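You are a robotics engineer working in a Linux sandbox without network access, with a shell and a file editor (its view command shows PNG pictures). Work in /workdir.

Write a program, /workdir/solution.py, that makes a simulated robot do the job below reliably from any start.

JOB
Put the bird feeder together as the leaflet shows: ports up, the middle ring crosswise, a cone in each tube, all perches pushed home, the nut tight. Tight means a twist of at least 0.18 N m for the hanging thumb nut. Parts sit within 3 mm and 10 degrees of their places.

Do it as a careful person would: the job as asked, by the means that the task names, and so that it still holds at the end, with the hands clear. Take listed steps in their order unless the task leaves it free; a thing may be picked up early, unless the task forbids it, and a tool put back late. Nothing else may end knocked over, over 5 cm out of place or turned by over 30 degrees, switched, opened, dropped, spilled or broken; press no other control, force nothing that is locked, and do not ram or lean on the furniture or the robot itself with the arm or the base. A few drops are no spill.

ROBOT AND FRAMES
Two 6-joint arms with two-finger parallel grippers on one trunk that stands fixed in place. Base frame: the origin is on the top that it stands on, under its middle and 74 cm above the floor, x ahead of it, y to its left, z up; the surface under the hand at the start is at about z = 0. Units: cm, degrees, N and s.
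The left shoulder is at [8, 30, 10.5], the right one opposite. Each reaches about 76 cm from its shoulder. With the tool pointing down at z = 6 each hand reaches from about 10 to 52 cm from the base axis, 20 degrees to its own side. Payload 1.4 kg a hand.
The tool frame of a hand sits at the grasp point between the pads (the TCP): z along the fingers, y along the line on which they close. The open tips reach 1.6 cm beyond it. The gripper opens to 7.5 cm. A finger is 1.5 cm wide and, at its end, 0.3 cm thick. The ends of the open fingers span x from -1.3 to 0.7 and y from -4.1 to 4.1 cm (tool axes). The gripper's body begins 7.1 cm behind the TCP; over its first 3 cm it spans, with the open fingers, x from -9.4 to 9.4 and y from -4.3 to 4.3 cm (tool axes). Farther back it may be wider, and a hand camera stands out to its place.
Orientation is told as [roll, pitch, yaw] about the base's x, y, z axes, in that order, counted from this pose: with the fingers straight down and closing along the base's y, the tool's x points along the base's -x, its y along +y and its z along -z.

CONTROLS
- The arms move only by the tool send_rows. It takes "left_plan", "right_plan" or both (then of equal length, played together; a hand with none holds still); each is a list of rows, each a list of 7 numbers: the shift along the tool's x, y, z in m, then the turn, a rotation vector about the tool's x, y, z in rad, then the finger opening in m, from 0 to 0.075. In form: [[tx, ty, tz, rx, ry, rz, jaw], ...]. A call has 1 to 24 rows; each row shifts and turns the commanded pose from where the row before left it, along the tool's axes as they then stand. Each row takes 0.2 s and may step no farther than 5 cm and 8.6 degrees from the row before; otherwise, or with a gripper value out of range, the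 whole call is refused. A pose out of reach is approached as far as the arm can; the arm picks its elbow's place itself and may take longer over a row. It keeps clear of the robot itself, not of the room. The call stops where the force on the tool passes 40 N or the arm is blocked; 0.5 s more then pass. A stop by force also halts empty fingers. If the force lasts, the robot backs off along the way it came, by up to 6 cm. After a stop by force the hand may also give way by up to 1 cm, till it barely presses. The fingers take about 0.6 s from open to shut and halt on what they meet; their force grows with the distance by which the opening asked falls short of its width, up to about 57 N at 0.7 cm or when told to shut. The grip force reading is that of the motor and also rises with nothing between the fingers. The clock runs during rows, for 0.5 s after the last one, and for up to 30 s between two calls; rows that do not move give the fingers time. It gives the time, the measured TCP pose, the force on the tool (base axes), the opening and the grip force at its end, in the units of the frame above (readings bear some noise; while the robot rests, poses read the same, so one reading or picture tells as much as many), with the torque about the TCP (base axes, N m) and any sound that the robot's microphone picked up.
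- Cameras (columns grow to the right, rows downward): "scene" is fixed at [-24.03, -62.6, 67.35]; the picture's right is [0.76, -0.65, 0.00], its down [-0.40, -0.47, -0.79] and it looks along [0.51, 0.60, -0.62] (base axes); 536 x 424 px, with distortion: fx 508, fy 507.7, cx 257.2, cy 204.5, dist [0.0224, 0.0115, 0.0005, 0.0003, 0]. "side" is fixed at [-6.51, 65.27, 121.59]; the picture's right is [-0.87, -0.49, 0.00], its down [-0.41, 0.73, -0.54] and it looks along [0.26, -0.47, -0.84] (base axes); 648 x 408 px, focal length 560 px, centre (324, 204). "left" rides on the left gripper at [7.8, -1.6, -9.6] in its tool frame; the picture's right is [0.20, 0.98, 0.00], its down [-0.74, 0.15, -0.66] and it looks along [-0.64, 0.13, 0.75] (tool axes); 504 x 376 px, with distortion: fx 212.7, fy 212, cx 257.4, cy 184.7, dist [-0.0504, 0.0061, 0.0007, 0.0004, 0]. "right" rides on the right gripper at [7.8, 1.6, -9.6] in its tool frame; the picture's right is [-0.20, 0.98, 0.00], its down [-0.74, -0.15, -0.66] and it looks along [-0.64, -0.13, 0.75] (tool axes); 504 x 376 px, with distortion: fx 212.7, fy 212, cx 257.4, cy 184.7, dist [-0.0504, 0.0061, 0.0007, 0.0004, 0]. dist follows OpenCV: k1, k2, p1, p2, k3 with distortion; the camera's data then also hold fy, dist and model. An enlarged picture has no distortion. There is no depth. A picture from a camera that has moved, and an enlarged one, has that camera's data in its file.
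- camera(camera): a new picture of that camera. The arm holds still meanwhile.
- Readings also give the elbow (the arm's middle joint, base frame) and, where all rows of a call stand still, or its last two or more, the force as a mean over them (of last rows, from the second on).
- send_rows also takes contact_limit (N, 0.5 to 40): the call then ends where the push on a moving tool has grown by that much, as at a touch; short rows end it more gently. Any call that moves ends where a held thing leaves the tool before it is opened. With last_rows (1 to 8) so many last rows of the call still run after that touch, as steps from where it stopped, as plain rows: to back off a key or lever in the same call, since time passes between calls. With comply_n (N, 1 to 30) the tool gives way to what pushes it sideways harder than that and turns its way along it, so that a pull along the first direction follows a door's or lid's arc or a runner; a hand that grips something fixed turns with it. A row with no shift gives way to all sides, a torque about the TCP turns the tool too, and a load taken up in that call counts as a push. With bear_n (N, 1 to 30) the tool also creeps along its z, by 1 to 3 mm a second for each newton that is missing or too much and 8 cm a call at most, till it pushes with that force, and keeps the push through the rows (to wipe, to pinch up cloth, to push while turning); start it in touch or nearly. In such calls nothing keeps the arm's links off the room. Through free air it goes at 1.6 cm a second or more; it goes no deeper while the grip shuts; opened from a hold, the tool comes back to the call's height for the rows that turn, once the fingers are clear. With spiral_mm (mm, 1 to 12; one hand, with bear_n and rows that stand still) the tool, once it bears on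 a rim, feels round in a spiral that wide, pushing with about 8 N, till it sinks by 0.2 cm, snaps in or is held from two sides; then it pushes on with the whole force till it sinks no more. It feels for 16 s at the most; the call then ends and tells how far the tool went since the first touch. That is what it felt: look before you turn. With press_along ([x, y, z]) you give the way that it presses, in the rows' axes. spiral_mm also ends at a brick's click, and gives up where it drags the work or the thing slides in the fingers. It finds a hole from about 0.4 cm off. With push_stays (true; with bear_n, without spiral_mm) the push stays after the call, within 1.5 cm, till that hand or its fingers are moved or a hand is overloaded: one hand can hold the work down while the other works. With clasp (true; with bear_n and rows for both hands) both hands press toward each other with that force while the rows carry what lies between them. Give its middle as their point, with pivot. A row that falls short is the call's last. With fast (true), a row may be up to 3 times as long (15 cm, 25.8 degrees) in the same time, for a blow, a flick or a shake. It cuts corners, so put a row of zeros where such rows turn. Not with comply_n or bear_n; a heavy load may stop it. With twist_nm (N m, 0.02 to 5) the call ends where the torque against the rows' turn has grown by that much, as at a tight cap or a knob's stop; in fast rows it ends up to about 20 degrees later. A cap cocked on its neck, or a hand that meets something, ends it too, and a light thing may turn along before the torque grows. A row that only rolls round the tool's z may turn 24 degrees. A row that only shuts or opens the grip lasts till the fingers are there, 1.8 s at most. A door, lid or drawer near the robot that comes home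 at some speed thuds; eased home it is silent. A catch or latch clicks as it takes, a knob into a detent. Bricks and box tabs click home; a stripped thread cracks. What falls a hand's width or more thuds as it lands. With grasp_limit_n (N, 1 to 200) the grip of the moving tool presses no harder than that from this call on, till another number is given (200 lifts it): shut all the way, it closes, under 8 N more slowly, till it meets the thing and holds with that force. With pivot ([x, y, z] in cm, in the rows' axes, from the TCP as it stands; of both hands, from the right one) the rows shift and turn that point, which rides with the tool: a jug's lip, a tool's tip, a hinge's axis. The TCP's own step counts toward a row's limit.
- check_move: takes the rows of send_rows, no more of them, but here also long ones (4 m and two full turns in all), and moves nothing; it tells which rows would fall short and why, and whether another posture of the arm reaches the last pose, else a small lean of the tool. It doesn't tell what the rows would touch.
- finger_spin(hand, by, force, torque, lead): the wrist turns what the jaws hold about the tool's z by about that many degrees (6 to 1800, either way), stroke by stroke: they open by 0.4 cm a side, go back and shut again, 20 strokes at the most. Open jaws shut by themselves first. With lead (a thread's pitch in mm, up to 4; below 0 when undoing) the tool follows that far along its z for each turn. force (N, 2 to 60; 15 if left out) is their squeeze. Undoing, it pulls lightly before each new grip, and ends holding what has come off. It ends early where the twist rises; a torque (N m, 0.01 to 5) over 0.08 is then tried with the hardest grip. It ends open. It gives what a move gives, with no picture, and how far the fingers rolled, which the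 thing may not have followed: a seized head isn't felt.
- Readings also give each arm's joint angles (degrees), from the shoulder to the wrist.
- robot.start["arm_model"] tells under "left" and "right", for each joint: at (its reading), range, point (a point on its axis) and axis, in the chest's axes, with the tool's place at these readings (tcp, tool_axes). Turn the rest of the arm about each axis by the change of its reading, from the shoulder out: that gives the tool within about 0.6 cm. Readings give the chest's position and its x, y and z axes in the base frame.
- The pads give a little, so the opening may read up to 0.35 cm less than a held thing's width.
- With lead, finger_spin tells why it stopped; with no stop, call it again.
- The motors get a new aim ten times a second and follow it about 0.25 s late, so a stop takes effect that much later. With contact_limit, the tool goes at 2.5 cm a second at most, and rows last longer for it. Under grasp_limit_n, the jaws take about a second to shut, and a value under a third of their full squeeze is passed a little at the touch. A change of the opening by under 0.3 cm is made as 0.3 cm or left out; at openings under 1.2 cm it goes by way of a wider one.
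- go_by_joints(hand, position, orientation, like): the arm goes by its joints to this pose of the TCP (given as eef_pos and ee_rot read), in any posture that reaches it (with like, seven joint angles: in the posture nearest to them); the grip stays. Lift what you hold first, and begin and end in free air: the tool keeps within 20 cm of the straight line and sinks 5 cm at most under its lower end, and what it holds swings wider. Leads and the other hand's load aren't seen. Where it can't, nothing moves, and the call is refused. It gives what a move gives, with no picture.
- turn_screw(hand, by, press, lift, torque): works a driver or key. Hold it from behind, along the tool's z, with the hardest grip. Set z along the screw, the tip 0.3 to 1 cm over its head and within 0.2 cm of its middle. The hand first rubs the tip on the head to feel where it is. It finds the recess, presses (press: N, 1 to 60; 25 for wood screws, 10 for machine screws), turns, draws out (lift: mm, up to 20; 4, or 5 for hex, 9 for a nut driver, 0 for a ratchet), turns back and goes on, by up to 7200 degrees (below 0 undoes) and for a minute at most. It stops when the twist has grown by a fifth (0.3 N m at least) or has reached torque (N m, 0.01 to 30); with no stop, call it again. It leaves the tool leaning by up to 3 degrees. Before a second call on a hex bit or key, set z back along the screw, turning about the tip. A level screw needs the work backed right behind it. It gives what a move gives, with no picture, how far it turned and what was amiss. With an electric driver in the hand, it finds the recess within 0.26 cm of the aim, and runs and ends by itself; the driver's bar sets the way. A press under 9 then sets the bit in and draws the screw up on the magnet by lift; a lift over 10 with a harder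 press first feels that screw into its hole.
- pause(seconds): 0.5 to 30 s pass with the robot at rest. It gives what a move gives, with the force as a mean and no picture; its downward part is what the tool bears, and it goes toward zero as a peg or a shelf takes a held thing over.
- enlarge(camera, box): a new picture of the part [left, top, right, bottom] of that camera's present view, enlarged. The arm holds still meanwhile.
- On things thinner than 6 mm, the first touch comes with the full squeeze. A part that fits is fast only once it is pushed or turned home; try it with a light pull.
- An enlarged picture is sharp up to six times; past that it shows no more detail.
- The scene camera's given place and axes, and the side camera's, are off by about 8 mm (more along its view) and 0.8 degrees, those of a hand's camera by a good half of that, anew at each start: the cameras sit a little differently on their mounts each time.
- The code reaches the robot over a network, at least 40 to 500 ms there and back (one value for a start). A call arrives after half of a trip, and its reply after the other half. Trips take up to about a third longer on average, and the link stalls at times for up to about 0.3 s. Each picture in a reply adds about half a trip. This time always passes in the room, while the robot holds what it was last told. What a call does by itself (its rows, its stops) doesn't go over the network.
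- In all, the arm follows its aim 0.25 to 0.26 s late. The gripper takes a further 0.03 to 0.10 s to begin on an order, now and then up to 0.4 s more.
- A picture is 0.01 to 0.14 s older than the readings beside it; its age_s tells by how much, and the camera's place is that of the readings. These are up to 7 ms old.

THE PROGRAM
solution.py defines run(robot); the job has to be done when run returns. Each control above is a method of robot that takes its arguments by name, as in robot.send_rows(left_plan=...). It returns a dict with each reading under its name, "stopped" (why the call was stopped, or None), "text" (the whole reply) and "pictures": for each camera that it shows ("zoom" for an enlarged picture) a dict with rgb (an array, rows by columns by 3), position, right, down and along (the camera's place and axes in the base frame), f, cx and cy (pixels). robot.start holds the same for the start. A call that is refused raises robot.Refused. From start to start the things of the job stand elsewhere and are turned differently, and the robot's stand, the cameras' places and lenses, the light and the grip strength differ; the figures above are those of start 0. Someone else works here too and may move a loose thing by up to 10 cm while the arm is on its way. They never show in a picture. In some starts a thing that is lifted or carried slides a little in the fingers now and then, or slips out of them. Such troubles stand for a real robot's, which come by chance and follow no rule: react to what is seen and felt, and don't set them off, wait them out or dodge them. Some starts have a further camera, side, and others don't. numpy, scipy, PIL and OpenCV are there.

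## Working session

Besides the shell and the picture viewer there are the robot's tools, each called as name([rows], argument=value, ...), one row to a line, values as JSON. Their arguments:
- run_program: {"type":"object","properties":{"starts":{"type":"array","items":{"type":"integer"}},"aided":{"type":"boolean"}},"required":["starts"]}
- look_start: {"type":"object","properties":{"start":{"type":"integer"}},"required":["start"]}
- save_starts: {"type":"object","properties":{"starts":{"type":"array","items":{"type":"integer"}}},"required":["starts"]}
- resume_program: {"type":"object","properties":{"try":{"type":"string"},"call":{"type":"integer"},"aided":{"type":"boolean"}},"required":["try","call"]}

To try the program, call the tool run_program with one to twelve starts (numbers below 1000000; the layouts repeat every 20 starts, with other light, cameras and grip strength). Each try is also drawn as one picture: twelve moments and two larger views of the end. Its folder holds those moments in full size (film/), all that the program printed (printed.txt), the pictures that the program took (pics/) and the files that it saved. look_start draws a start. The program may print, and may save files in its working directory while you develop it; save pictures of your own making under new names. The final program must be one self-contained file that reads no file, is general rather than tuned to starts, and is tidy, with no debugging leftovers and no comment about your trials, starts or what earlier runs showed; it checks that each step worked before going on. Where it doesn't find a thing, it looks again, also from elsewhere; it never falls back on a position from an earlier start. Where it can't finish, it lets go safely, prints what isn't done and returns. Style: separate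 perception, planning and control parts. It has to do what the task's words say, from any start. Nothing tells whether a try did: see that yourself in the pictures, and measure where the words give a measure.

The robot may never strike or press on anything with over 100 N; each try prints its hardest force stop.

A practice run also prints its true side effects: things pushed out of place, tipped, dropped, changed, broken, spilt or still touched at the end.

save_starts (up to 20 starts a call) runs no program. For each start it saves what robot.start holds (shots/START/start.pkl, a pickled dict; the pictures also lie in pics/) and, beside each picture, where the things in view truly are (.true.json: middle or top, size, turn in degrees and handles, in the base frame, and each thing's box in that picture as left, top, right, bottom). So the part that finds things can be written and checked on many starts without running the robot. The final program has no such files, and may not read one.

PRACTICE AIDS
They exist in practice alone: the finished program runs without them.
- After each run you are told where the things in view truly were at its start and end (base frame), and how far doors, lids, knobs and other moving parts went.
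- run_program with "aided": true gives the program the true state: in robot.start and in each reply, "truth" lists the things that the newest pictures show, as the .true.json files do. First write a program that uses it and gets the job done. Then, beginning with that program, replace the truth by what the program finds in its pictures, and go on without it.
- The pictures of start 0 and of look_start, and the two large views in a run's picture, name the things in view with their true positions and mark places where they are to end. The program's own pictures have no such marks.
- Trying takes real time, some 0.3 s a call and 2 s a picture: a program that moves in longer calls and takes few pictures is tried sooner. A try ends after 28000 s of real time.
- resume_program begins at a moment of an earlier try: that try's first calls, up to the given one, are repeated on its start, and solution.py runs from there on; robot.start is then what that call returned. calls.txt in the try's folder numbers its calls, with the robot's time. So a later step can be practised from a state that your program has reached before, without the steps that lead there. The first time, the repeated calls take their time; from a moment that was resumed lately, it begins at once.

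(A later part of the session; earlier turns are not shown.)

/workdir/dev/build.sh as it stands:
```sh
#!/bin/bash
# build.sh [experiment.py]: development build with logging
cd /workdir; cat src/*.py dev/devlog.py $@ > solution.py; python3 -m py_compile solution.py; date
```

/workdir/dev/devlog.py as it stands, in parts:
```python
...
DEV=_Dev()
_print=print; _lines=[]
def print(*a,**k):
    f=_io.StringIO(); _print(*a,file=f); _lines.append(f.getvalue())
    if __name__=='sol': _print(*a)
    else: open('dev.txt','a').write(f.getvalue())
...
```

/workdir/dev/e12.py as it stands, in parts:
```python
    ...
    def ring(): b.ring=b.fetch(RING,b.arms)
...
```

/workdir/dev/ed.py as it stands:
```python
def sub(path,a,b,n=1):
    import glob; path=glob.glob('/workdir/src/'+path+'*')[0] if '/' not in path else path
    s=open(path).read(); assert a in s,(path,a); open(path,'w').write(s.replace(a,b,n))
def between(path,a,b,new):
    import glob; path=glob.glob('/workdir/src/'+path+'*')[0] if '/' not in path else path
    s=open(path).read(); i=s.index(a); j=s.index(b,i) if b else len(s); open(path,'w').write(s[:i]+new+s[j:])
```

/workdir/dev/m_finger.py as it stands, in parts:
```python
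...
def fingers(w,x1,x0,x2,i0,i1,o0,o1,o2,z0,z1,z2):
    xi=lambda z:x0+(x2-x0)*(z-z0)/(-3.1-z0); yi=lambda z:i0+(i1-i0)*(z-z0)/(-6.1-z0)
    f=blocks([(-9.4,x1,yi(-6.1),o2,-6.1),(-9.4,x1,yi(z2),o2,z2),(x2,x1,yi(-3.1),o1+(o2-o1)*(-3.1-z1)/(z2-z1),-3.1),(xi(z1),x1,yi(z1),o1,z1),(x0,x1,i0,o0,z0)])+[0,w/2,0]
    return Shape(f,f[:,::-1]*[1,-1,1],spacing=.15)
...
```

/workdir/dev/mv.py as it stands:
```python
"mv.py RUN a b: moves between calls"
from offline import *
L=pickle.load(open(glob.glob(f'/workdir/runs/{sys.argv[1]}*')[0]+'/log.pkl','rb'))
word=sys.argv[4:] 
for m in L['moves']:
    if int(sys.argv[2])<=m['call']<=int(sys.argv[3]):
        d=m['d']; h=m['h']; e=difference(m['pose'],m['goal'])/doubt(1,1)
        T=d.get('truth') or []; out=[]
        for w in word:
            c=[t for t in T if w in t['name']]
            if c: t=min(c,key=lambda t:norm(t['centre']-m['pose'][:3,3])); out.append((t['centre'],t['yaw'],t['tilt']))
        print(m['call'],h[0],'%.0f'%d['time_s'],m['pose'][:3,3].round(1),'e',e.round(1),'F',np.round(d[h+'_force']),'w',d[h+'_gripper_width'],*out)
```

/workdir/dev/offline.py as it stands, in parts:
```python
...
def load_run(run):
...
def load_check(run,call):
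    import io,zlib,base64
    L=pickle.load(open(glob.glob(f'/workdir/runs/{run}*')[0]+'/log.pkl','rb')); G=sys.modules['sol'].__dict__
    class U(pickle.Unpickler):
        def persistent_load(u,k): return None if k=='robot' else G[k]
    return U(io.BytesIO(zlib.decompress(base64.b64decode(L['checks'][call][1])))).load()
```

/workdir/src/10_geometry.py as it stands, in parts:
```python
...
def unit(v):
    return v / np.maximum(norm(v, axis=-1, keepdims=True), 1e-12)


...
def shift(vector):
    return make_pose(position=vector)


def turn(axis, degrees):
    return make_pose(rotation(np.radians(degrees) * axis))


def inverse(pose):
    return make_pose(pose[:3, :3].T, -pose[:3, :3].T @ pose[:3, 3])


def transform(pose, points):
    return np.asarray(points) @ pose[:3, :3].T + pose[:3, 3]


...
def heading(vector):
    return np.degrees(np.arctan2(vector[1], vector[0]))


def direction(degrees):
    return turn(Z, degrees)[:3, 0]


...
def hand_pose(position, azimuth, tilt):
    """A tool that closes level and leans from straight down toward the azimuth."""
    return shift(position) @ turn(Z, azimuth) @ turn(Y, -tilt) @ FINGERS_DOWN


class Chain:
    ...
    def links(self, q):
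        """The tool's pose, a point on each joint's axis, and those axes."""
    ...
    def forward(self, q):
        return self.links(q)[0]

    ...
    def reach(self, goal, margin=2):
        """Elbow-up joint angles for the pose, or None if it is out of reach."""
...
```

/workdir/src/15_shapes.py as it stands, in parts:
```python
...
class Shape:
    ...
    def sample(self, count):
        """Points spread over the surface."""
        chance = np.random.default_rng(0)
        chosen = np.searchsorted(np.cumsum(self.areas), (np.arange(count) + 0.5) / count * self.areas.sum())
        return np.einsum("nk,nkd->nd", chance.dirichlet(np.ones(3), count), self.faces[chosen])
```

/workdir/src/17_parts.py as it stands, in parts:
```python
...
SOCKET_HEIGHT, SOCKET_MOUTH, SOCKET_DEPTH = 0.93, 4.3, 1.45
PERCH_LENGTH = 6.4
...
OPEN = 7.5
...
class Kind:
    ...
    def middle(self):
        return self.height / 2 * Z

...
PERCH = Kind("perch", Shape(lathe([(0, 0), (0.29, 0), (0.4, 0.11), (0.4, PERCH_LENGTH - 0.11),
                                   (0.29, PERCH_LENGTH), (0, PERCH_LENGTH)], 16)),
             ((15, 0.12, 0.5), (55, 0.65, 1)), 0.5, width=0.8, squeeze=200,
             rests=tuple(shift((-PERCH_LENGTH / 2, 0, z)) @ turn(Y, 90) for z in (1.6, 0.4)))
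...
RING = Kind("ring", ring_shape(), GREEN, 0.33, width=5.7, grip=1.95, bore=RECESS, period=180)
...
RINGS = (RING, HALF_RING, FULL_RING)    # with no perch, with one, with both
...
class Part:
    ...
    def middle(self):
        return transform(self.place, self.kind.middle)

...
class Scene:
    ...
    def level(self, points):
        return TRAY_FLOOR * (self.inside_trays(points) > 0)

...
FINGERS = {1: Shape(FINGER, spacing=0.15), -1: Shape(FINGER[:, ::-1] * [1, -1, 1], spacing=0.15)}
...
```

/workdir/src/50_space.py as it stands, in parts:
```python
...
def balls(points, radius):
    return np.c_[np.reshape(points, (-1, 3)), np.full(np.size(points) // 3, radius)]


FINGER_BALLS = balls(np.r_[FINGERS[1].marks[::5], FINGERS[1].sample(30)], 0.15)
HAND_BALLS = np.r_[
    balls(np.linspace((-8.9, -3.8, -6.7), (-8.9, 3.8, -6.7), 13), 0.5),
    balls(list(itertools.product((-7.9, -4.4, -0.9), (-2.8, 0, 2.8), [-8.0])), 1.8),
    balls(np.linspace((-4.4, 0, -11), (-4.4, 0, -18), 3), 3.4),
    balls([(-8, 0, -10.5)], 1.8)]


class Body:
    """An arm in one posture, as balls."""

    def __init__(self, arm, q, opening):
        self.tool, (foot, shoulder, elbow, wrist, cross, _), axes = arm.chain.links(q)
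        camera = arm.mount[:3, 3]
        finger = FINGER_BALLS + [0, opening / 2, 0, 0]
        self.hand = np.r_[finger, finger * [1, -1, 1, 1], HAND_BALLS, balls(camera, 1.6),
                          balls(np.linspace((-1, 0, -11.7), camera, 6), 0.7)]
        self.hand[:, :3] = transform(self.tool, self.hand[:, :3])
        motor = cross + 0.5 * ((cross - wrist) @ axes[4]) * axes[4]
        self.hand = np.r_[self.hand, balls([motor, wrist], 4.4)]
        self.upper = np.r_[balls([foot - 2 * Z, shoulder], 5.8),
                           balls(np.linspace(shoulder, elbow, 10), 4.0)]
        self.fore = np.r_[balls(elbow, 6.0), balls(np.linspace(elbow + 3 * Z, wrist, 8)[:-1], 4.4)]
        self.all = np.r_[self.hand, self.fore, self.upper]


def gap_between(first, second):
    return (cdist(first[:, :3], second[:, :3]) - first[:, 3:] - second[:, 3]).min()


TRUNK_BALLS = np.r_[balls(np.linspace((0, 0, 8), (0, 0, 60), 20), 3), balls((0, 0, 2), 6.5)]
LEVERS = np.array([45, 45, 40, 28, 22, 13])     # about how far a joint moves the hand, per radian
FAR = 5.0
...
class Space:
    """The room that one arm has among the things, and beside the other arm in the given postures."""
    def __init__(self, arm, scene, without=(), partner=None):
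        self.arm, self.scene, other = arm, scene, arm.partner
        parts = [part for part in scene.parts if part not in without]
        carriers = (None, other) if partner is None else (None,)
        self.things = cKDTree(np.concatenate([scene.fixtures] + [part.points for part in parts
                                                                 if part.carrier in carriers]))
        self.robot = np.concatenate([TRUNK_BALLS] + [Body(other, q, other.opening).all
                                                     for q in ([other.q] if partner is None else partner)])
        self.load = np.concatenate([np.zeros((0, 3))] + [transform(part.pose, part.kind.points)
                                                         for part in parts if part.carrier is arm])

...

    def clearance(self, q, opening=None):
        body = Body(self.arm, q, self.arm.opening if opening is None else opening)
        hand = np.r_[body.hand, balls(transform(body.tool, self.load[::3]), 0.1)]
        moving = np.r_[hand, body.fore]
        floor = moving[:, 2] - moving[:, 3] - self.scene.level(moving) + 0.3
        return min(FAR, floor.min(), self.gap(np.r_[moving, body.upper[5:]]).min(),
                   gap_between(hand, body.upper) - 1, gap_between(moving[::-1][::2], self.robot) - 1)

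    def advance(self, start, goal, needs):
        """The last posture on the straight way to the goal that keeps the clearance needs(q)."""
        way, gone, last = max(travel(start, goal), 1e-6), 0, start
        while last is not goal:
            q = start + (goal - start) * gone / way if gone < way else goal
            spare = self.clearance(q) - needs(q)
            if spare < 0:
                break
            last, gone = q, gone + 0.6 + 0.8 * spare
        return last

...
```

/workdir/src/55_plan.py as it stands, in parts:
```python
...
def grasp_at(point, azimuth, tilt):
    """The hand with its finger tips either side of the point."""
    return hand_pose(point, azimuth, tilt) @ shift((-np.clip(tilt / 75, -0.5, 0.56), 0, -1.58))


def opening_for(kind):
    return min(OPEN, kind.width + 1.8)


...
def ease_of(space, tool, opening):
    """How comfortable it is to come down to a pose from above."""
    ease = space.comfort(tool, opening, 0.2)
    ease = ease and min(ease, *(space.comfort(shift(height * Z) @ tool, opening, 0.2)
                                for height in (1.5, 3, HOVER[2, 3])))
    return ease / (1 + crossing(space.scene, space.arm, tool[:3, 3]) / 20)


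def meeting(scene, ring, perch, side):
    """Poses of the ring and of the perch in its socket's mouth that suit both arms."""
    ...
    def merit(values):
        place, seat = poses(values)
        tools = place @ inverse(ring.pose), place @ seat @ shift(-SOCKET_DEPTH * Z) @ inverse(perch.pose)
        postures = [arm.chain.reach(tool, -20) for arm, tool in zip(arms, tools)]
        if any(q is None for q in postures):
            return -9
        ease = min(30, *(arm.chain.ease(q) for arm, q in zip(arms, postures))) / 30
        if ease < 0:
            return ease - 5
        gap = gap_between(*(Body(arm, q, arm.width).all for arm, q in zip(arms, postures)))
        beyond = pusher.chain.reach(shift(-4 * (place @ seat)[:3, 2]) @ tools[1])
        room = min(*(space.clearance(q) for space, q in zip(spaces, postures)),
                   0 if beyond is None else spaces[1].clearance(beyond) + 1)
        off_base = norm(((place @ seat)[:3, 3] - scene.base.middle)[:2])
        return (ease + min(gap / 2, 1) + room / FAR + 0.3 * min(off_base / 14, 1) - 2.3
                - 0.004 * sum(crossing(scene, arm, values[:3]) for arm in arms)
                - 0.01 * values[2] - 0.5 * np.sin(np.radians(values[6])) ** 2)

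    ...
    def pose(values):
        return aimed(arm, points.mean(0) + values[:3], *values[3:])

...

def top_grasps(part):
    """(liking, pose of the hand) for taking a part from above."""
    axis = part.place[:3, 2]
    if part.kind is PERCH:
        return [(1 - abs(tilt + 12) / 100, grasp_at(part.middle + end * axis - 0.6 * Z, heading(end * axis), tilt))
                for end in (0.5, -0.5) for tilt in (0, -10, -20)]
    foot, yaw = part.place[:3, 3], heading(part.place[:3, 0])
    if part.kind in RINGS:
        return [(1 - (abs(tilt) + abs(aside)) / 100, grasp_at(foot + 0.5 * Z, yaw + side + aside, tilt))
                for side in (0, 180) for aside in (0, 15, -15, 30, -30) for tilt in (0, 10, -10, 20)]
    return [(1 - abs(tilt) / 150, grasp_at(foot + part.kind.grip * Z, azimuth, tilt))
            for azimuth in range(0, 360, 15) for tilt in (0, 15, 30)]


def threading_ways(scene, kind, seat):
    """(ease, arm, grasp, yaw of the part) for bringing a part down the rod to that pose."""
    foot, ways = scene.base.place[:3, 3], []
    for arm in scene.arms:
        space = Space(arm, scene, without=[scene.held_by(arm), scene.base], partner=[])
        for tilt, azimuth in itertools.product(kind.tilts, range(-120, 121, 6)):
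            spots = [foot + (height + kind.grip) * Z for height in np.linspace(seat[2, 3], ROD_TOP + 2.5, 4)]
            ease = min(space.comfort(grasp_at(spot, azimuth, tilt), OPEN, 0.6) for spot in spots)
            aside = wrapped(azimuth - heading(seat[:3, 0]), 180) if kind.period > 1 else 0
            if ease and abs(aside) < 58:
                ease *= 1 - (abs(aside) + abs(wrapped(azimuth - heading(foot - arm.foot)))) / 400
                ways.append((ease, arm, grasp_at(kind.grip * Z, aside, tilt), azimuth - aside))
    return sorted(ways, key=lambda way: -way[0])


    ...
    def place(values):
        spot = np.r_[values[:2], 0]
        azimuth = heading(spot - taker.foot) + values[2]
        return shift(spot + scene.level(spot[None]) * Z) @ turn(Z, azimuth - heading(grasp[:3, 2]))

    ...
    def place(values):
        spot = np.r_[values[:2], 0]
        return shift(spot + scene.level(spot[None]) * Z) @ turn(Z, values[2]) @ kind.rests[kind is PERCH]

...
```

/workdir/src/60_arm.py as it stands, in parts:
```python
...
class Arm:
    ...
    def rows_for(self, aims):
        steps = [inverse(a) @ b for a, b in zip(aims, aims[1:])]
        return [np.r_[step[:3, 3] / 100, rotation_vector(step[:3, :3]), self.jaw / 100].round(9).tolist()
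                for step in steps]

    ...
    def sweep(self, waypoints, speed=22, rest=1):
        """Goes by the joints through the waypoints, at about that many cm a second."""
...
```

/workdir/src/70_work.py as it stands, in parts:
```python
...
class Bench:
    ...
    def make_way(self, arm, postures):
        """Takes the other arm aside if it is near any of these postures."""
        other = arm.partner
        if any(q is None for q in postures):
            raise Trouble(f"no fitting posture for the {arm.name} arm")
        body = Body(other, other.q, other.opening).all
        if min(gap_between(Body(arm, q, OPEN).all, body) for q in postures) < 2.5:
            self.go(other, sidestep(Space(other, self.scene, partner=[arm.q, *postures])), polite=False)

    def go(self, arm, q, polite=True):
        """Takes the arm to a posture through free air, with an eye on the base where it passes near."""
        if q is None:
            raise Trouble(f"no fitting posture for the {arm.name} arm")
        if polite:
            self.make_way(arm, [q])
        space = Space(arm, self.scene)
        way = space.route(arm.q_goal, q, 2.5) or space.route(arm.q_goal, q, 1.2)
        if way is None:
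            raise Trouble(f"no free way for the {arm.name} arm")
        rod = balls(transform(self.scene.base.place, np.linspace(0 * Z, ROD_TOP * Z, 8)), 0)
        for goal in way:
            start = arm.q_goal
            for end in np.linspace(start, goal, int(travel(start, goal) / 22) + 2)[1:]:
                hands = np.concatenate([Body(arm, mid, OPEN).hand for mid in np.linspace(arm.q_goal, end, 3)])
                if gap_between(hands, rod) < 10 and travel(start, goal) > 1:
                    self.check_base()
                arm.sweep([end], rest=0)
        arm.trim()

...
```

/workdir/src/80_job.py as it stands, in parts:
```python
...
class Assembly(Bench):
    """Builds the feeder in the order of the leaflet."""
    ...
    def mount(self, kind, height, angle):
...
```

```bash
cd /workdir/dev; cat > e13.py <<'E'
def main(robot):
    b=Assembly(robot); l,r=b.arms; rng=np.random.default_rng(1); n=0
    def ask(arm,q):
        aims=[arm.aim]+[arm.motors.forward(x) for x in np.linspace(arm.q_told,q,5)[1:]]
        return robot.check_move(**{arm.name+'_plan':arm.rows_for(aims)})['text']
    while n<500:
        arm=b.arms[n%2]; d=direction(rng.uniform(-70,70)); p=arm.foot*(1,1,0)+rng.uniform(8,26)*d+rng.uniform(1,14)*Z
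        tool=hand_pose(p,heading(d)+rng.uniform(-120,120),rng.uniform(-25,65))@turn(X,rng.uniform(-30,30))
        q=arm.motors.reach(tool)
        if q is None: continue
        B=Body(arm,q,OPEN); g=gap_between(B.hand,B.upper)
        if not -4<g<2.5: continue
        t=ask(arm,q); DEV.notes.append(('self',arm.name,q,g,t)); n+=1
        if n<4: _print(g,t[:400])
    for goal in (hand_pose((36,18,22),-20,50),hand_pose((25,18,14),-60,20),hand_pose((40,18,12),20,30)):
        l.sweep([l.chain.reach(goal)],rest=3); O=Body(l,l.q_told,OPEN).all; n=0
        while n<120:
            p=l.place[:3,3]+rng.uniform(-18,18,3); tool=hand_pose(p,heading(p-r.foot)+rng.uniform(-80,80),rng.uniform(0,90))@turn(Z,rng.uniform(-90,90))
            q=r.motors.reach(tool)
            if q is None or p[2]<2: continue
            g=gap_between(Body(r,q,OPEN).all,O)
            if not -2<g<3: continue
            DEV.notes.append(('other',l.q_told,q,g,ask(r,q))); n+=1
E
cd ..; dev/build.sh dev/e13.py; cd dev; python3 - <<'E'
from offline import *
L=load_run('019_start3'); M=[m for m in L['moves'] if m['call']<=218]
A=L['arms']
ql=[m for m in M if m['h']=='left'][-1]['q']
for m in M[-5:]:
    a,b=Body(A['left'],ql,OPEN).all,Body(A['right'],m['q'],OPEN).all
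    G=cdist(a[:,:3],b[:,:3])-a[:,3:]-b[:,3]; i,j=np.unravel_index(G.argmin(),G.shape)
    print(m['call'],m['h'],m['pose'][:3,3],G.min().round(2),i,j,len(a),a[i],b[j])
E
```

```text
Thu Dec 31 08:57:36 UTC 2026
210 left [51.15  5.57 26.35] -0.44 320 320 349 [42.65  1.33 34.41  1.6 ] [42.86 -1.41 34.62  1.6 ]
212 right [14.13 -6.15 24.16] 20.25 329 205 349 [17.96 25.1  34.34  6.  ] [15.4  -1.16 35.22  0.15]
214 right [21.5   1.95 24.6 ] 12.58 333 205 349 [27.13 21.4  40.43  4.4 ] [23.14  5.29 36.22  0.15]
216 right [30.87  7.94 23.41] 6.21 320 327 349 [42.65  1.33 34.41  1.6 ] [32.14 -1.27 40.06  4.4 ]
218 right [33.49  6.89 19.15] 1.43 320 327 349 [42.65  1.33 34.41  1.6 ] [36.03 -1.64 36.02  4.4 ]
```

run_program(starts=[3], aided=true)

```text
start 3: the program ran to its end; ended at 142 s after 863 calls; force stops 0; side effects: none; picture: runs/020_start3/film.png
truly, at the start (base frame, cm): bird feeder base middle [26.0, -3.0, 12.4], turned -90.0 degrees; port ring middle [38.4, 35.8, 1.9], turned -88.0 degrees; yellow seed cone middle [38.9, 18.2, 1.7], turned -88.0 degrees; clear seed tube middle [38.7, 25.6, 2.3], turned -88.0 degrees; wooden perch middle [26.6, -27.3, 2.0], turned -90.0 degrees; wooden perch middle [26.6, -39.7, 2.0], turned -90.0 degrees; port ring middle [28.5, 35.5, 1.9], turned -88.0 degrees; yellow seed cone middle [28.9, 17.9, 1.7], turned -88.0 degrees; clear seed tube middle [28.7, 25.3, 2.3], turned -88.0 degrees; wooden perch middle [21.6, -27.3, 2.0], turned -90.0 degrees; wooden perch middle [21.6, -39.7, 2.0], turned -90.0 degrees; port ring middle [18.5, 35.2, 1.9], turned -88.0 degrees; yellow seed cone middle [18.9, 17.6, 1.7], turned -88.0 degrees; clear seed tube middle [18.7, 25.0, 2.3], turned -88.0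 degrees; wooden perch middle [16.6, -27.3, 2.0], turned -90.0 degrees; wooden perch middle [16.6, -39.7, 2.0], turned -90.0 degrees
truly, at the end (base frame, cm): bird feeder base middle [26.0, -3.0, 12.4], turned -90.0 degrees; port ring middle [38.4, 35.8, 1.9], turned -88.0 degrees; yellow seed cone middle [38.9, 18.2, 1.7], turned -88.0 degrees; clear seed tube middle [38.7, 25.6, 2.3], turned -88.0 degrees; wooden perch middle [26.6, -27.3, 2.0], turned -90.0 degrees; wooden perch middle [26.6, -39.7, 2.0], turned -90.0 degrees; port ring middle [28.5, 35.5, 1.9], turned -88.0 degrees; yellow seed cone middle [28.9, 17.9, 1.7], turned -88.0 degrees; clear seed tube middle [28.7, 25.3, 2.3], turned -88.0 degrees; wooden perch middle [21.6, -27.3, 2.0], turned -90.0 degrees; wooden perch middle [21.6, -39.7, 2.0], turned -90.0 degrees; port ring middle [18.5, 35.2, 1.9], turned -88.0 degrees; yellow seed cone middle [18.9, 17.6, 1.7], turned -88.0 degrees; clear seed tube middle [18.7, 25.0, 2.3], turned -88.0 degrees; wooden perch middle [16.6, -27.3, 2.0], turned -90.0 degrees; wooden perch middle [16.6, -39.7, 2.0], turned -90.0 degrees
-3.9202852158801313 left hand would fall short: row 4 (row 4: the arm would meet the robot's body; short by 3.0 cm and 9.0 degrees; no clear posture reaches the last pose from here)
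0.1042539383313974 every row is in reach
-3.0557591376839843 left hand would fall short: row 4 (row 4: the arm would meet the robot's body; short by 2.3 cm and 3.0 degrees; no clear posture reaches the last pose from here)
 real 158 cpu 6 calls 3 pics 0
```

```bash
cd /workdir/dev; cat > t29.py <<'E'
from offline import *
import collections
L=load_run('020_start3'); A=L['arms']
nf=2*len(FINGER_BALLS)
def name(i):
    i-=nf
    if i<0: return 'finger'
    for n,c in (('edge',13),('palm',9),('barrel',3),('back',1),('cam',1),('stalk',6),('motor',1),('wrist',1),('elbow',1),('fore',7),('foot',1),('shoulder',1),('upper',10)):
        if i<c: return n
        i-=c
for kind in ('self','other'):
    D=collections.defaultdict(lambda:([],[]))
    for n in L['notes']:
        if n[0]!=kind: continue
        bad='would meet' in n[4]
        if 'short' in n[4] and (not bad or 'row 4' not in n[4]): continue
        if kind=='self': B=Body(A[n[1]],n[2],OPEN); a,b=B.hand,B.upper; o=len(B.all)-len(b)
        else: a,b,o=Body(A['right'],n[2],OPEN).all,Body(A['left'],n[1],OPEN).all,0
        G=cdist(a[:,:3],b[:,:3])-a[:,3:]-b[:,3]; i,j=np.unravel_index(G.argmin(),G.shape)
        D[name(i),name(j+o)][bad].append(round(G.min(),1))
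    for k,(ok,bad) in sorted(D.items()):
        if len(ok)+len(bad)>3: print(kind,k,len(ok),'ok',np.sort(ok)[:4],len(bad),'bad',np.sort(bad)[-6:])
E
python3 t29.py
```

```text
self ('barrel', 'shoulder') 4 ok [0.7 1.  1.5 1.9] 5 bad [-3.5 -3.2 -2.7 -2.2  2.1]
self ('cam', 'foot') 2 ok [1.2 1.6] 3 bad [-2.5  0.1  2.1]
self ('cam', 'shoulder') 78 ok [-1.5 -1.4 -1.4 -1.1] 68 bad [-0.2  0.   0.2  0.4  0.5  1.4]
self ('cam', 'upper') 24 ok [-0.5 -0.5 -0.1 -0. ] 18 bad [-0.9 -0.8 -0.6 -0.4 -0.3  0.7]
self ('finger', 'shoulder') 154 ok [-1.6 -1.6 -1.4 -1.2] 91 bad [0.2 0.2 0.4 0.5 2.3 2.3]
self ('palm', 'shoulder') 10 ok [-1.  -0.6 -0.3  0.2] 24 bad [-1.9 -1.8 -1.6 -1.5 -1.4  0.5]
self ('stalk', 'shoulder') 0 ok [] 5 bad [-3.8 -1.1 -0.8 -0.3  1.1]
other ('barrel', 'finger') 1 ok [-1.1] 4 bad [-1.9 -1.8 -0.9 -0.3]
other ('cam', 'finger') 9 ok [-0.8 -0.3 -0.3 -0.1] 1 bad [-1.5]
other ('edge', 'finger') 7 ok [-0.4  0.   1.   1.2] 0 bad []
other ('finger', 'barrel') 8 ok [-1.8 -1.7 -1.  -0.2] 1 bad [0.3]
other ('finger', 'cam') 23 ok [-1.3 -1.2 -1.1 -1. ] 0 bad []
other ('finger', 'finger') 59 ok [-0.2 -0.1 -0.1 -0.1] 3 bad [-0.1 -0.1  2.7]
other ('finger', 'fore') 3 ok [1.5 2.5 2.6] 5 bad [-0.8 -0.6 -0.4  0.7  1.5]
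other ('finger', 'motor') 14 ok [-1.1 -0.7 -0.5  1. ] 5 bad [-1.8 -1.7 -1.7 -1.5 -1.2]
other ('finger', 'palm') 20 ok [-1.4 -1.1 -0.9 -0.8] 6 bad [-1.6 -1.5 -1.3 -1.2 -1.2 -0.6]
other ('finger', 'stalk') 7 ok [-0.5 -0.4 -0.4 -0.4] 3 bad [-0.6 -0.5 -0.5]
other ('motor', 'cam') 2 ok [-0.2  2.5] 5 bad [-0.4 -0.   1.2  1.6  1.7]
other ('motor', 'finger') 25 ok [-0.3 -0.2 -0.2 -0.1] 20 bad [-0.4 -0.4 -0.3 -0.1 -0.1  1.3]
other ('motor', 'motor') 7 ok [-1.3 -1.2 -0.4 -0.4] 1 bad [-0.4]
other ('palm', 'cam') 5 ok [-1.7 -1.1 -1.  -0.8] 1 bad [-0.4]
other ('palm', 'finger') 18 ok [-1.7 -1.5 -1.4 -1.4] 2 bad [-1.4 -1.3]
```

```bash
cd /workdir/dev; cat > t30.py <<'E'
from offline import *
from scipy.optimize import minimize
L=load_run('020_start3'); A=L['arms']
finger=(FINGER_BALLS+[0,OPEN/2,0,0])[::2]
P0=dict(sh_r=4.5,sh_a=1.5,sh_z=0,sh_x=0,ft_r=5,ft_z=-2,up_r=3.5,cam_r=1.9,cam_x=0,cam_z=0,mo_r=4,mo_a=-1,mo_b=1,mo_z=0,wr_r=4.4,fo_r=4.4,ba_r=3.4)
def body(arm,lk,p):
    tool,(foot,shoulder,elbow,wrist,cross,_),axes=lk; camera=arm.mount[:3,3]+[p['cam_x'],0,p['cam_z']]
    hand=np.r_[finger,finger*[1,-1,1,1],HAND_BALLS,balls(camera,p['cam_r']),balls(np.linspace((-1,0,-11.7),camera,6),.7)]
    hand[hand[:,3]==3.4,3]=p['ba_r']
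    hand[:,:3]=transform(tool,hand[:,:3]); d=((cross-wrist)@axes[4])*axes[4]; motor=cross+.5*d+p['mo_z']*unit(cross-d-wrist)
    hand=np.r_[hand,balls([motor+p['mo_a']*unit(d),motor+p['mo_b']*unit(d)],p['mo_r']),balls(wrist,p['wr_r'])]
    s=shoulder+p['sh_z']*Z+p['sh_x']*unit((shoulder-foot)*(1,1,0))
    upper=np.r_[balls(foot+p['ft_z']*Z,p['ft_r']),balls([s+p['sh_a']*axes[1],s-p['sh_a']*axes[1]],p['sh_r']),balls(np.linspace(shoulder,elbow,10),p['up_r'])]
    fore=np.r_[balls(elbow,6),balls(np.linspace(elbow+3*Z,wrist,8)[:-1],p['fo_r'])]
    return hand,upper,fore
D=[]
for n in L['notes']:
    bad='would meet' in n[4]
    if 'short' in n[4] and (not bad or 'row 4' not in n[4] or 'row 3' in n[4] or 'rows' in n[4]): continue
    if n[0]=='self': D.append((bad,A[n[1]],A[n[1]].chain.links(n[2]),None,n))
    else: D.append((bad,A['right'],A['right'].chain.links(n[2]),A['left'].chain.links(n[1]),n))
bad=np.array([d[0] for d in D]); own=np.array([d[3] is None for d in D])
def gaps(x):
    p=dict(zip(P0,x)); out=[]; C={}
    for _,arm,lk,o,n in D:
        h,u,f=body(arm,lk,p)
        if o is None: out.append(gap_between(h,u))
        else:
            k=n[1].tobytes()
            if k not in C: C[k]=np.concatenate(body(A['left'],o,p))
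            out.append(gap_between(np.r_[h,u,f],C[k]))
    return np.array(out)
x0=np.array(list(P0.values()),float)
def loss(x):
    m=gaps(x)*np.where(bad,1,-1); return np.sum(np.log1p(np.log1p(np.exp(4*m)))*np.where(bad,2,1))+.5*np.sum((x-x0)**2)
r=minimize(loss,x0,method='L-BFGS-B',options=dict(maxiter=25,eps=1e-3)); print(dict(zip(P0,r.x.round(1).tolist())))
g=gaps(r.x)
for s in (own,~own): print(np.sort(g[s&~bad])[:15],np.sort(g[s&bad])[-15:])
for i in np.argsort(-g*bad)[:5]: print(g[i],D[i][4][0],np.degrees(D[i][4][2]).round(),D[i][4][4])
print(D[0][2][1],D[0][2][2])
E
time python3 t30.py
```

```text
{'sh_r': 5.2, 'sh_a': 0.3, 'sh_z': -1.6, 'sh_x': -0.1, 'ft_r': 5.9, 'ft_z': -2.1, 'up_r': 4.8, 'cam_r': 1.9, 'cam_x': -0.4, 'cam_z': -1.6, 'mo_r': 3.8, 'mo_a': -1.2, 'mo_b': 1.2, 'mo_z': 0.3, 'wr_r': 5.4, 'fo_r': 5.8, 'ba_r': 2.6}
[-0.89 -0.65 -0.63 -0.62 -0.57 -0.46 -0.46 -0.41 -0.39 -0.38 -0.34 -0.34 -0.3  -0.26 -0.24] [0.11 0.3  0.44 0.48 0.56 0.61 0.67 0.68 0.7  0.76 0.87 0.98 2.27 2.42 2.8 ]
[-1.99 -1.95 -1.77 -1.72 -1.71 -1.64 -1.59 -1.58 -1.58 -1.54 -1.51 -1.46 -1.46 -1.43 -1.37] [-0.35 -0.34 -0.17 -0.11  0.01  0.01  0.06  0.2   0.37  0.41  1.26  1.88  2.07  2.89  3.18]
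3.1841568930665476 other [ 85.  27. 112. -12. 133.  57.] right hand would fall short: row 4 (row 4: the arm would meet the robot's body; short by 0.9 cm and 1.0 degrees; no clear posture reaches the last pose from here; it does with the tool turned by [-5.0, 12.0, 7.0] degrees about the base axes)
2.8941538383874374 other [ 80.  25.  75.  76.  79. -77.] right hand would fall short: row 4 (row 4: the arm would meet the other arm; short by 12.7 cm and 36.0 degrees; another posture of the arm reaches the last pose)
2.800175868058017 self [-47.  -2. 139.  64. 107.  36.] right hand would fall short: row 4 (row 4: the arm would meet the robot's body; short by 1.7 cm and 4.0 degrees; no clear posture reaches the last pose from here)
2.419508744452153 self [ 74. -24. 150.  52. 113. -75.] right hand would fall short: row 4 (row 4: the arm would meet the robot's body; short by 0.7 cm and 5.0 degrees; no clear posture reaches the last pose from here; it does with the tool turned by [-14.0, -4.0, -5.0] degrees about the base axes)
2.2670920130323875 self [ 70.  10. 130.  71.  92. -44.] right hand would fall short: row 4 (row 4: the arm would meet the robot's body; short by 1.0 cm and 4.0 degrees; no clear posture reaches the last pose from here)
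[[  6.01  30.01   6.41]
 [  7.95  29.51  10.5 ]
 [-16.6   35.87  17.87]
 [  4.45  30.41  30.66]
 [ 11.43  28.6   26.39]
 [ 10.14  30.41  21.57]] [[ 0.    0.   -1.  ]
 [ 0.25  0.97  0.  ]
 [ 0.25  0.97 -0.  ]
 [ 0.25  0.97 -0.  ]
 [ 0.83 -0.21  0.52]
 [-0.56 -0.27  0.78]]
real	1m54.330s
user	1m56.684s
sys	0m0.080s
```

```bash
cd /workdir/dev
python3 - <<'E'
from ed import *
between('50','FINGER_BALLS =','def gap_between','''FINGER_BALLS = balls(np.r_[FINGERS[1].marks[::5], FINGERS[1].sample(30)], 0.15)
PALM_BALLS = np.r_[
    balls(np.linspace((-8.9, -3.8, -6.7), (-8.9, 3.8, -6.7), 13), 0.5),
    balls(list(itertools.product((-7.9, -4.4, -0.9), (-2.8, 0, 2.8), [-8.0])), 1.8),
    balls(np.linspace((-4.4, 0, -11), (-4.4, 0, -18), 3), 3.2),
    balls([(-8, 0, -10.5)], 1.8)]
PLATE = np.array(list(itertools.product((-2, 2), (-9, -6, 6, 9), [-5.8])))


class Body:
    """An arm in one posture, as balls: where it truly is, or where its motors' readings put it."""

    def __init__(self, arm, q, opening=OPEN, told=False):
        links = arm.motors.links(q - arm.offsets) if told else arm.chain.links(q)
        self.tool, (foot, shoulder, elbow, wrist, cross, _), axes = links
        camera = arm.mount[:3, 3]
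        finger = FINGER_BALLS + [0, opening / 2, 0, 0]
        gripper = np.vstack([finger, finger * [1, -1, 1, 1], PALM_BALLS, balls(camera, 1.6),
                             balls(camera - (0.4, 0, 1.6), 1.9), rod_of_balls((-1, 0, -11.7), camera, 6, 0.7)])
        gripper[:, :3] = transform(self.tool, gripper[:, :3])
        motor = ((cross - wrist) @ axes[4]) * axes[4]
        self.fingers = gripper[:2 * len(finger)]
        self.hand = np.vstack([self.fingers[::5], gripper[2 * len(finger):], balls(wrist, 5),
                               rod_of_balls(cross + 0.2 * motor, cross + 0.8 * motor, 2, 3.9)])
        self.moving = np.vstack([self.hand, balls(elbow, 6), rod_of_balls(elbow + 3 * Z, wrist, 8, 5)])
        self.upper = np.vstack([balls(foot + PLATE, 2), balls([foot - 2 * Z, shoulder - 1.6 * Z], 5.6),
                                rod_of_balls(shoulder, elbow, 10, 4.6)])
        self.all = np.vstack([self.moving, self.upper])


''')
sub('50','''    return np.c_[np.reshape(points, (-1, 3)), np.full(np.size(points) // 3, radius)]
''','''    spheres = np.full((np.size(points) // 3, 4), float(radius))
    spheres[:, :3] = points
    return spheres


def rod_of_balls(start, end, count, radius):
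    return balls(start + np.arange(count)[:, None] / (count - 1) * (end - start), radius)
''')
sub('50','''TRUNK_BALLS =''','''def arms_gap(arm, q, other_q):
    """How far two arms are apart, in truth and by the readings that the robot itself goes by."""
    return min(gap_between(Body(arm, q, arm.opening, told).all,
                           Body(arm.partner, other_q, arm.partner.opening, told).all) for told in (False, True))


TRUNK_BALLS =''')
between('50','        self.robot = np.concatenate([TRUNK','        self.load =','''        self.robot = [np.concatenate([TRUNK_BALLS] + [Body(other, q, other.opening, told).all
                                                      for q in ([other.q] if partner is None else partner)])
                      for told in (False, True)]
''')
between('50','    def clearance(self','    def advance','''    def clearance(self, q, opening=None):
        opening = self.arm.opening if opening is None else opening
        body = Body(self.arm, q, opening)
        load = balls(transform(body.tool, self.load[::3]), 0.1)
        own = min(gap_between(np.vstack([body.hand, load]), body.upper),
                  gap_between(np.vstack([body.moving, load]), self.robot[False]))
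        if own < FAR + 2:
            told = Body(self.arm, q, opening, True)
            own = min(own + 0.5, gap_between(told.hand, told.upper), gap_between(told.moving, self.robot[True]))
        moving = np.vstack([body.moving, body.fingers, load, body.upper[-6:]])
        floor = moving[:, 2] - moving[:, 3] + 0.3
        floor -= self.scene.level(moving) if floor.min() < FAR else 0
        return min(FAR, own - 0.6, floor.min(), self.gap(moving).min())

''')
sub('55','''        tools = place @ inverse(ring.pose), place @ seat @ shift(-SOCKET_DEPTH * Z) @ inverse(perch.pose)
        postures = [arm.chain.reach(tool, -20) for arm, tool in zip(arms, tools)]
        if any(q is None for q in postures):
            return -9
        ease = min(30, *(arm.chain.ease(q) for arm, q in zip(arms, postures))) / 30
        if ease < 0:
            return ease - 5
        gap = gap_between(*(Body(arm, q, arm.width).all for arm, q in zip(arms, postures)))
        beyond = pusher.chain.reach(shift(-4 * (place @ seat)[:3, 2]) @ tools[1])
        room = min(*(space.clearance(q) for space, q in zip(spaces, postures)),
                   0 if beyond is None else spaces[1].clearance(beyond) + 1)
''','''        tools = [place @ inverse(ring.pose)] + [place @ seat @ shift(out * Z) @ inverse(perch.pose) for out in (-1.8, 4)]
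        postures, ease = [], 1
        for arm, tool in zip((holder, pusher, pusher), tools):
            postures.append(arm.chain.reach(tool, -20))
            if postures[-1] is None:
                return -9
            ease = min(ease, arm.chain.ease(postures[-1]) / 26)
        if ease < 0.3:
            return ease - 5
        gap = arms_gap(holder, *postures[:2])
        room = min(spaces[0].clearance(postures[0]), spaces[1].clearance(postures[1]),
                   spaces[1].clearance(postures[2]) + 1)
        if min(gap - 0.8, room - 1.5) < 0:
            return min(gap - 0.8, room - 1.5) / 5
''')
between('55','def top_grasps','def threading_ways','''def top_grasps(part):
    """(liking, pose of the hand) for taking a part from above."""
    axis = part.place[:3, 2]
    if part.kind is PERCH:
        under = 0.6 if part.middle[2] > 1.5 else 0.25
        return [(1 - (abs(tilt + 12) + abs(lean)) / 100, shift(part.middle) @ turn(axis, lean)
                 @ grasp_at(end * axis - under * Z, heading(end * axis), tilt))
                for end in (0.5, -0.5) for tilt in (0, -10, -20) for lean in range(-30, 31, 10)]
    foot, yaw = part.place[:3, 3], heading(part.place[:3, 0])
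    if part.kind in RINGS:
        return [(1 - (abs(tilt) + abs(aside)) / 100, grasp_at(foot + 0.5 * Z, yaw + side + aside, tilt))
                for side in (0, 180) for aside in range(-45, 46, 15) for tilt in range(-30, 21, 10)]
    return [(1 - abs(tilt) / 150, grasp_at(foot + part.kind.grip * Z, azimuth, tilt))
            for azimuth in range(0, 360, 15) for tilt in range(-30, 31, 15)]


''')
sub('70','''        body = Body(other, other.q, other.opening).all
        if min(gap_between(Body(arm, q, OPEN).all, body) for q in postures) < 2.5:
''','''        if min(arms_gap(arm, q, other.q) for q in postures) < 2.5:
''')
sub('70','Body(arm, mid, OPEN).hand','Body(arm, mid).hand')
E
cat > t28.py <<'E'
from offline import *
import cProfile,pstats
def best(sc,arm,p):
    sp=Space(arm,sc,without=[p],partner=[]); o=sorted([(ease_of(sp,t,opening_for(p.kind))*k,k,t) for k,t in top_grasps(p)],key=lambda o:-o[0])
    print(p.kind.name,p.middle,[(round(float(a),2),round(k,2)) for a,k,t in o[:4]]); return o[0][2]
b=load_check('019_start3',691); l,r=b.arms; sc=b.scene
for p in sc.parts[1:]: best(sc,l if p.middle[1]>0 else r,p)
b=load_check('019_start2',650); l,r=b.arms; sc=b.scene
for p in sc.parts[1:]:
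    t=best(sc,l if p.middle[1]>0 else r,p)
    if p.kind is RING: ring,tr=p,t
    if p.kind is PERCH: perch,tp=p,t
ring.pose=inverse(tr)@ring.pose; ring.carrier=l; l.width=5.7; l.jaw=0
perch.pose=inverse(tp)@perch.pose; perch.carrier=r; r.width=.8; r.jaw=0
if perch.pose[0, 2] > 0: perch.pose = perch.pose @ shift(PERCH_LENGTH * Z) @ turn(X, 180)
pr=cProfile.Profile(); pr.enable()
for side in (180,0,180,0): meeting(sc,ring,perch,side)
pr.disable(); pstats.Stats(pr).sort_stats('cumtime').print_stats(12)
E
python3 t28.py | cut -c1-150
```

```text
roof [ 37.79 -28.07   2.15] [(1.0, 1.0), (1.0, 1.0), (1.0, 1.0), (1.0, 1.0)]
ring [17.93 35.15  1.9 ] [(0.53, 0.85), (0.44, 0.8), (0.44, 0.7), (0.43, 0.75)]
cone [28.44 17.8   1.7 ] [(1.0, 1.0), (1.0, 1.0), (1.0, 1.0), (1.0, 1.0)]
perch [ 26.34 -27.42   2.  ] [(0.61, 0.98), (0.56, 0.92), (0.55, 0.88), (0.55, 0.88)]
perch [ 16.29 -27.45   2.  ] [(0.51, 0.88), (0.49, 0.82), (0.39, 0.92), (0.38, 0.78)]
nut [ 32.44 -49.66   0.8 ] [(0.65, 1.0), (0.65, 1.0), (0.65, 1.0), (0.65, 1.0)]
washer [ 29.11 -26.1    0.8 ] [(0.45, 1.0), (0.45, 1.0), (0.45, 1.0), (0.45, 1.0)]
tube [18.28 24.84  2.3 ] [(0.96, 1.0), (0.94, 1.0), (0.76, 1.0), (0.71, 0.9)]
roof [ 37.26 -36.76   2.15] [(1.0, 1.0), (1.0, 1.0), (1.0, 1.0), (1.0, 1.0)]
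ring [19.01 30.75  1.9 ] [(0.34, 0.55), (0.27, 0.6), (0.26, 0.5), (0.26, 0.45)]
cone [19.59 13.04  1.7 ] [(1.0, 1.0), (1.0, 1.0), (1.0, 1.0), (1.0, 1.0)]
perch [ 22.36 -32.26   2.  ] [(0.61, 0.98), (0.61, 0.98), (0.56, 0.92), (0.56, 0.92)]
perch [ 17.33 -32.22   2.  ] [(0.51, 0.88), (0.49, 0.82), (0.43, 0.78), (0.37, 0.72)]
nut [ 35.68 -53.99   0.8 ] [(0.65, 1.0), (0.61, 1.0), (0.61, 1.0), (0.58, 0.9)]
washer [ 44.96 -48.12   0.8 ] [(0.45, 1.0), (0.45, 1.0), (0.45, 1.0), (0.45, 1.0)]
tube [19.34 20.48  2.3 ] [(0.99, 1.0), (0.98, 1.0), (0.98, 1.0), (0.97, 1.0)]
   climb meeting [0.82 0.79 0.75 0.79] [  41.   26.   13.  -53.   49. -112.  179.]
   climb meeting [0.83 0.86 0.86 0.8 ] [ 40.  12.  12. -37.  77.  22.  -0.]
   climb meeting [0.8  0.76 0.81 0.57] [  36.   20.   13.  -46.   47. -121.  178.]
   climb meeting [0.78 0.76 0.65 0.72] [ 48.  13.  21. -18.  79.  48.   1.]
         15647267 function calls (15580702 primitive calls) in 21.522 seconds

   Ordered by: cumulative time
   List reduced from 216 to 12 due to restriction <12>

   ncalls  tottime  percall  cumtime  percall filename:lineno(function)
        4    0.000    0.000   21.522    5.380 /workdir/src/55_plan.py:86(meeting)
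        4    0.072    0.018   21.510    5.378 /workdir/src/55_plan.py:12(climb)
    11920    0.242    0.000   21.383    0.002 /workdir/src/55_plan.py:98(merit)
    22188    0.707    0.000   11.393    0.001 /workdir/src/10_geometry.py:146(reach)
    12805    0.392    0.000    9.554    0.001 /workdir/src/10_geometry.py:126(solve)
114091/47614    0.048    0.000    9.168    0.000 {built-in method builtins.sorted}
    10004    0.014    0.000    9.143    0.001 /workdir/src/55_plan.py:16(<genexpr>)
     5574    0.087    0.000    6.485    0.001 /workdir/src/50_space.py:91(clearance)
    38029    0.212    0.000    5.363    0.000 /workdir/src/10_geometry.py:115(jacobian)
    51783    2.366    0.000    4.577    0.000 /workdir/src/10_geometry.py:102(links)
     5574    4.266    0.001    4.385    0.001 /workdir/src/50_space.py:87(gap)
    38029    0.148    0.000    3.113    0.000 /workdir/src/10_geometry.py:54(difference)
```

```bash
cd /workdir/dev; cat moved.py; python3 - <<'E'
from offline import *
L=pickle.load(open('/workdir/runs/019_start0/log.pkl','rb'))
last=None
for m in L['moves']:
    T=[t['centre'] for t in m['d'].get('truth') or [] if 'perch' in t['name'] and t['centre'][0]<22]
    if T and (last is None or abs(T[0][0]-last)>.05): print(m['call'],m['h'],m['pose'][:3,3],T,m['opt'],m['d']['right_gripper_width']); last=T[0][0]
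E
python3 mv.py 019_start0 99 106 perch
```

```text
"moved.py RUN word: when did things move"
from offline import *
L=load_run(sys.argv[1]); last=None
for m in L['moves']:
    T=[t for t in m['d'].get('truth') or [] if sys.argv[2] in t['name']]
    if T and (last is None or norm(np.subtract(T[0]['centre'],last))>float(sys.argv[3]) if len(sys.argv)>3 else 1):
        last=T[0]['centre']; print(m['call'],m['d']['time_s'],last,T[0]['yaw'],T[0]['tilt'],m['h'],m['d']['left_eef_pos'],m['d']['right_eef_pos'])
3 left [33.47 13.25 12.19] [[20.4, -27.3, 2.0], [20.4, -39.7, 2.0]] {} 7.49
111 right [ 31.4  -39.68   2.87] [[19.8, -27.3, 2.0], [19.9, -39.8, 2.0]] {'grasp_limit_n': 200} 0.68
174 right [16.13 -1.02 14.97] [[16.4, -0.9, 14.3], [19.8, -27.3, 2.0], [19.8, -39.8, 2.0]] {} 0.68
175 right [13.73  2.25 18.54] [[14.1, 2.6, 18.0], [19.8, -27.3, 2.0], [19.8, -39.8, 2.0]] {} 0.68
176 right [15.35  2.11 17.64] [[15.7, 2.5, 17.1], [19.8, -27.3, 2.0], [19.8, -39.8, 2.0]] {} 0.68
180 right [15.73  2.24 16.97] [[16.0, 2.6, 16.5], [19.8, -27.3, 2.0], [19.8, -39.8, 2.0]] {} 0.68
181 right [16.32  2.25 16.55] [[16.6, 2.5, 16.0], [19.8, -27.3, 2.0], [19.8, -39.8, 2.0]] {} 0.68
182 right [16.63  2.18 16.45] [[16.7, 2.5, 16.0], [19.8, -27.3, 2.0], [19.8, -39.8, 2.0]] {} 0.68
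185 right [15.95  2.12 16.87] [[16.4, 2.4, 16.3], [19.8, -27.3, 2.0], [19.8, -39.8, 2.0]] {} 0.68
186 right [15.32  2.16 17.33] [[15.7, 2.5, 16.8], [19.8, -27.3, 2.0], [19.8, -39.8, 2.0]] {} 0.68
189 right [16.01  2.03 16.92] [[16.3, 2.4, 16.4], [19.8, -27.3, 2.0], [19.8, -39.8, 2.0]] {} 0.68
190 right [16.47  2.19 16.59] [[16.8, 2.5, 16.1], [19.8, -27.3, 2.0], [19.8, -39.8, 2.0]] {} 0.68
191 right [16.88  2.1  16.33] [[17.0, 2.4, 15.8], [19.8, -27.3, 2.0], [19.8, -39.8, 2.0]] {} 0.68
194 right [17.53  2.08 16.08] [[17.6, 2.4, 15.6], [19.8, -27.3, 2.0], [19.8, -39.8, 2.0]] {} 0.68
195 right [18.01  2.08 15.61] [[18.0, 2.4, 15.4], [19.8, -27.3, 2.0], [19.8, -39.8, 2.0]] {} 0.68
196 right [18.26  2.15 15.31] [[18.1, 2.5, 15.3], [19.8, -27.3, 2.0], [19.8, -39.8, 2.0]] {} 0.68
197 right [18.42  2.22 15.04] [[18.2, 2.5, 15.0], [19.8, -27.3, 2.0], [19.8, -39.8, 2.0]] {} 0.68
198 right [17.87  2.27 15.58] [[17.9, 2.6, 15.1], [19.8, -27.3, 2.0], [19.8, -39.8, 2.0]] {} 0.68
199 right [17.39  2.21 16.16] [[17.8, 2.4, 15.6], [19.8, -27.3, 2.0], [19.8, -39.8, 2.0]] {} 0.68
205 left [30.16  5.53  9.8 ] [[19.8, -27.3, 2.0], [19.8, -39.8, 2.0]] {} 7.49
99 l 181 [23.3 36.   2.5] e [-0.   0.1 -0.   0.2 -0.2 -0.1] F [-1.  0. -0.] w 5.66 ([25.4, -27.3, 2.0], -90.0, 11)
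100 l 183 [23.3 35.8  7.1] e [-0.1 -0.1  0.1 -0.1  0.2 -0.3] F [ 0.  1. -3.] w 5.66 ([25.4, -27.3, 2.0], -90.0, 11)
102 r 188 [ 28.  -21.6  10.4] e [ 0.   0.  -0.   0.1  0.5  0. ] F [-2.  2. -2.] w 7.49 ([30.4, -27.3, 2.0], -90.0, 11)
103 r 190 [ 29.7 -27.    9.9] e [-0.1 -0.1 -0.   0.1  0.1 -0. ] F [-3.  2. -2.] w 7.49 ([30.4, -27.3, 2.0], -90.0, 11)
104 r 192 [ 31.1 -32.7   9.1] e [-0.2  0.1  0.   0.1  0.4 -0.1] F [-4.  2. -1.] w 7.49 ([30.4, -27.3, 2.0], -90.0, 11)
105 r 194 [ 31.7 -39.7   7.7] e [-0.1  0.1  0.2  0.2  0.  -0. ] F [-3.  2. -1.] w 7.49 ([30.4, -39.7, 2.0], -90.0, 11)
```

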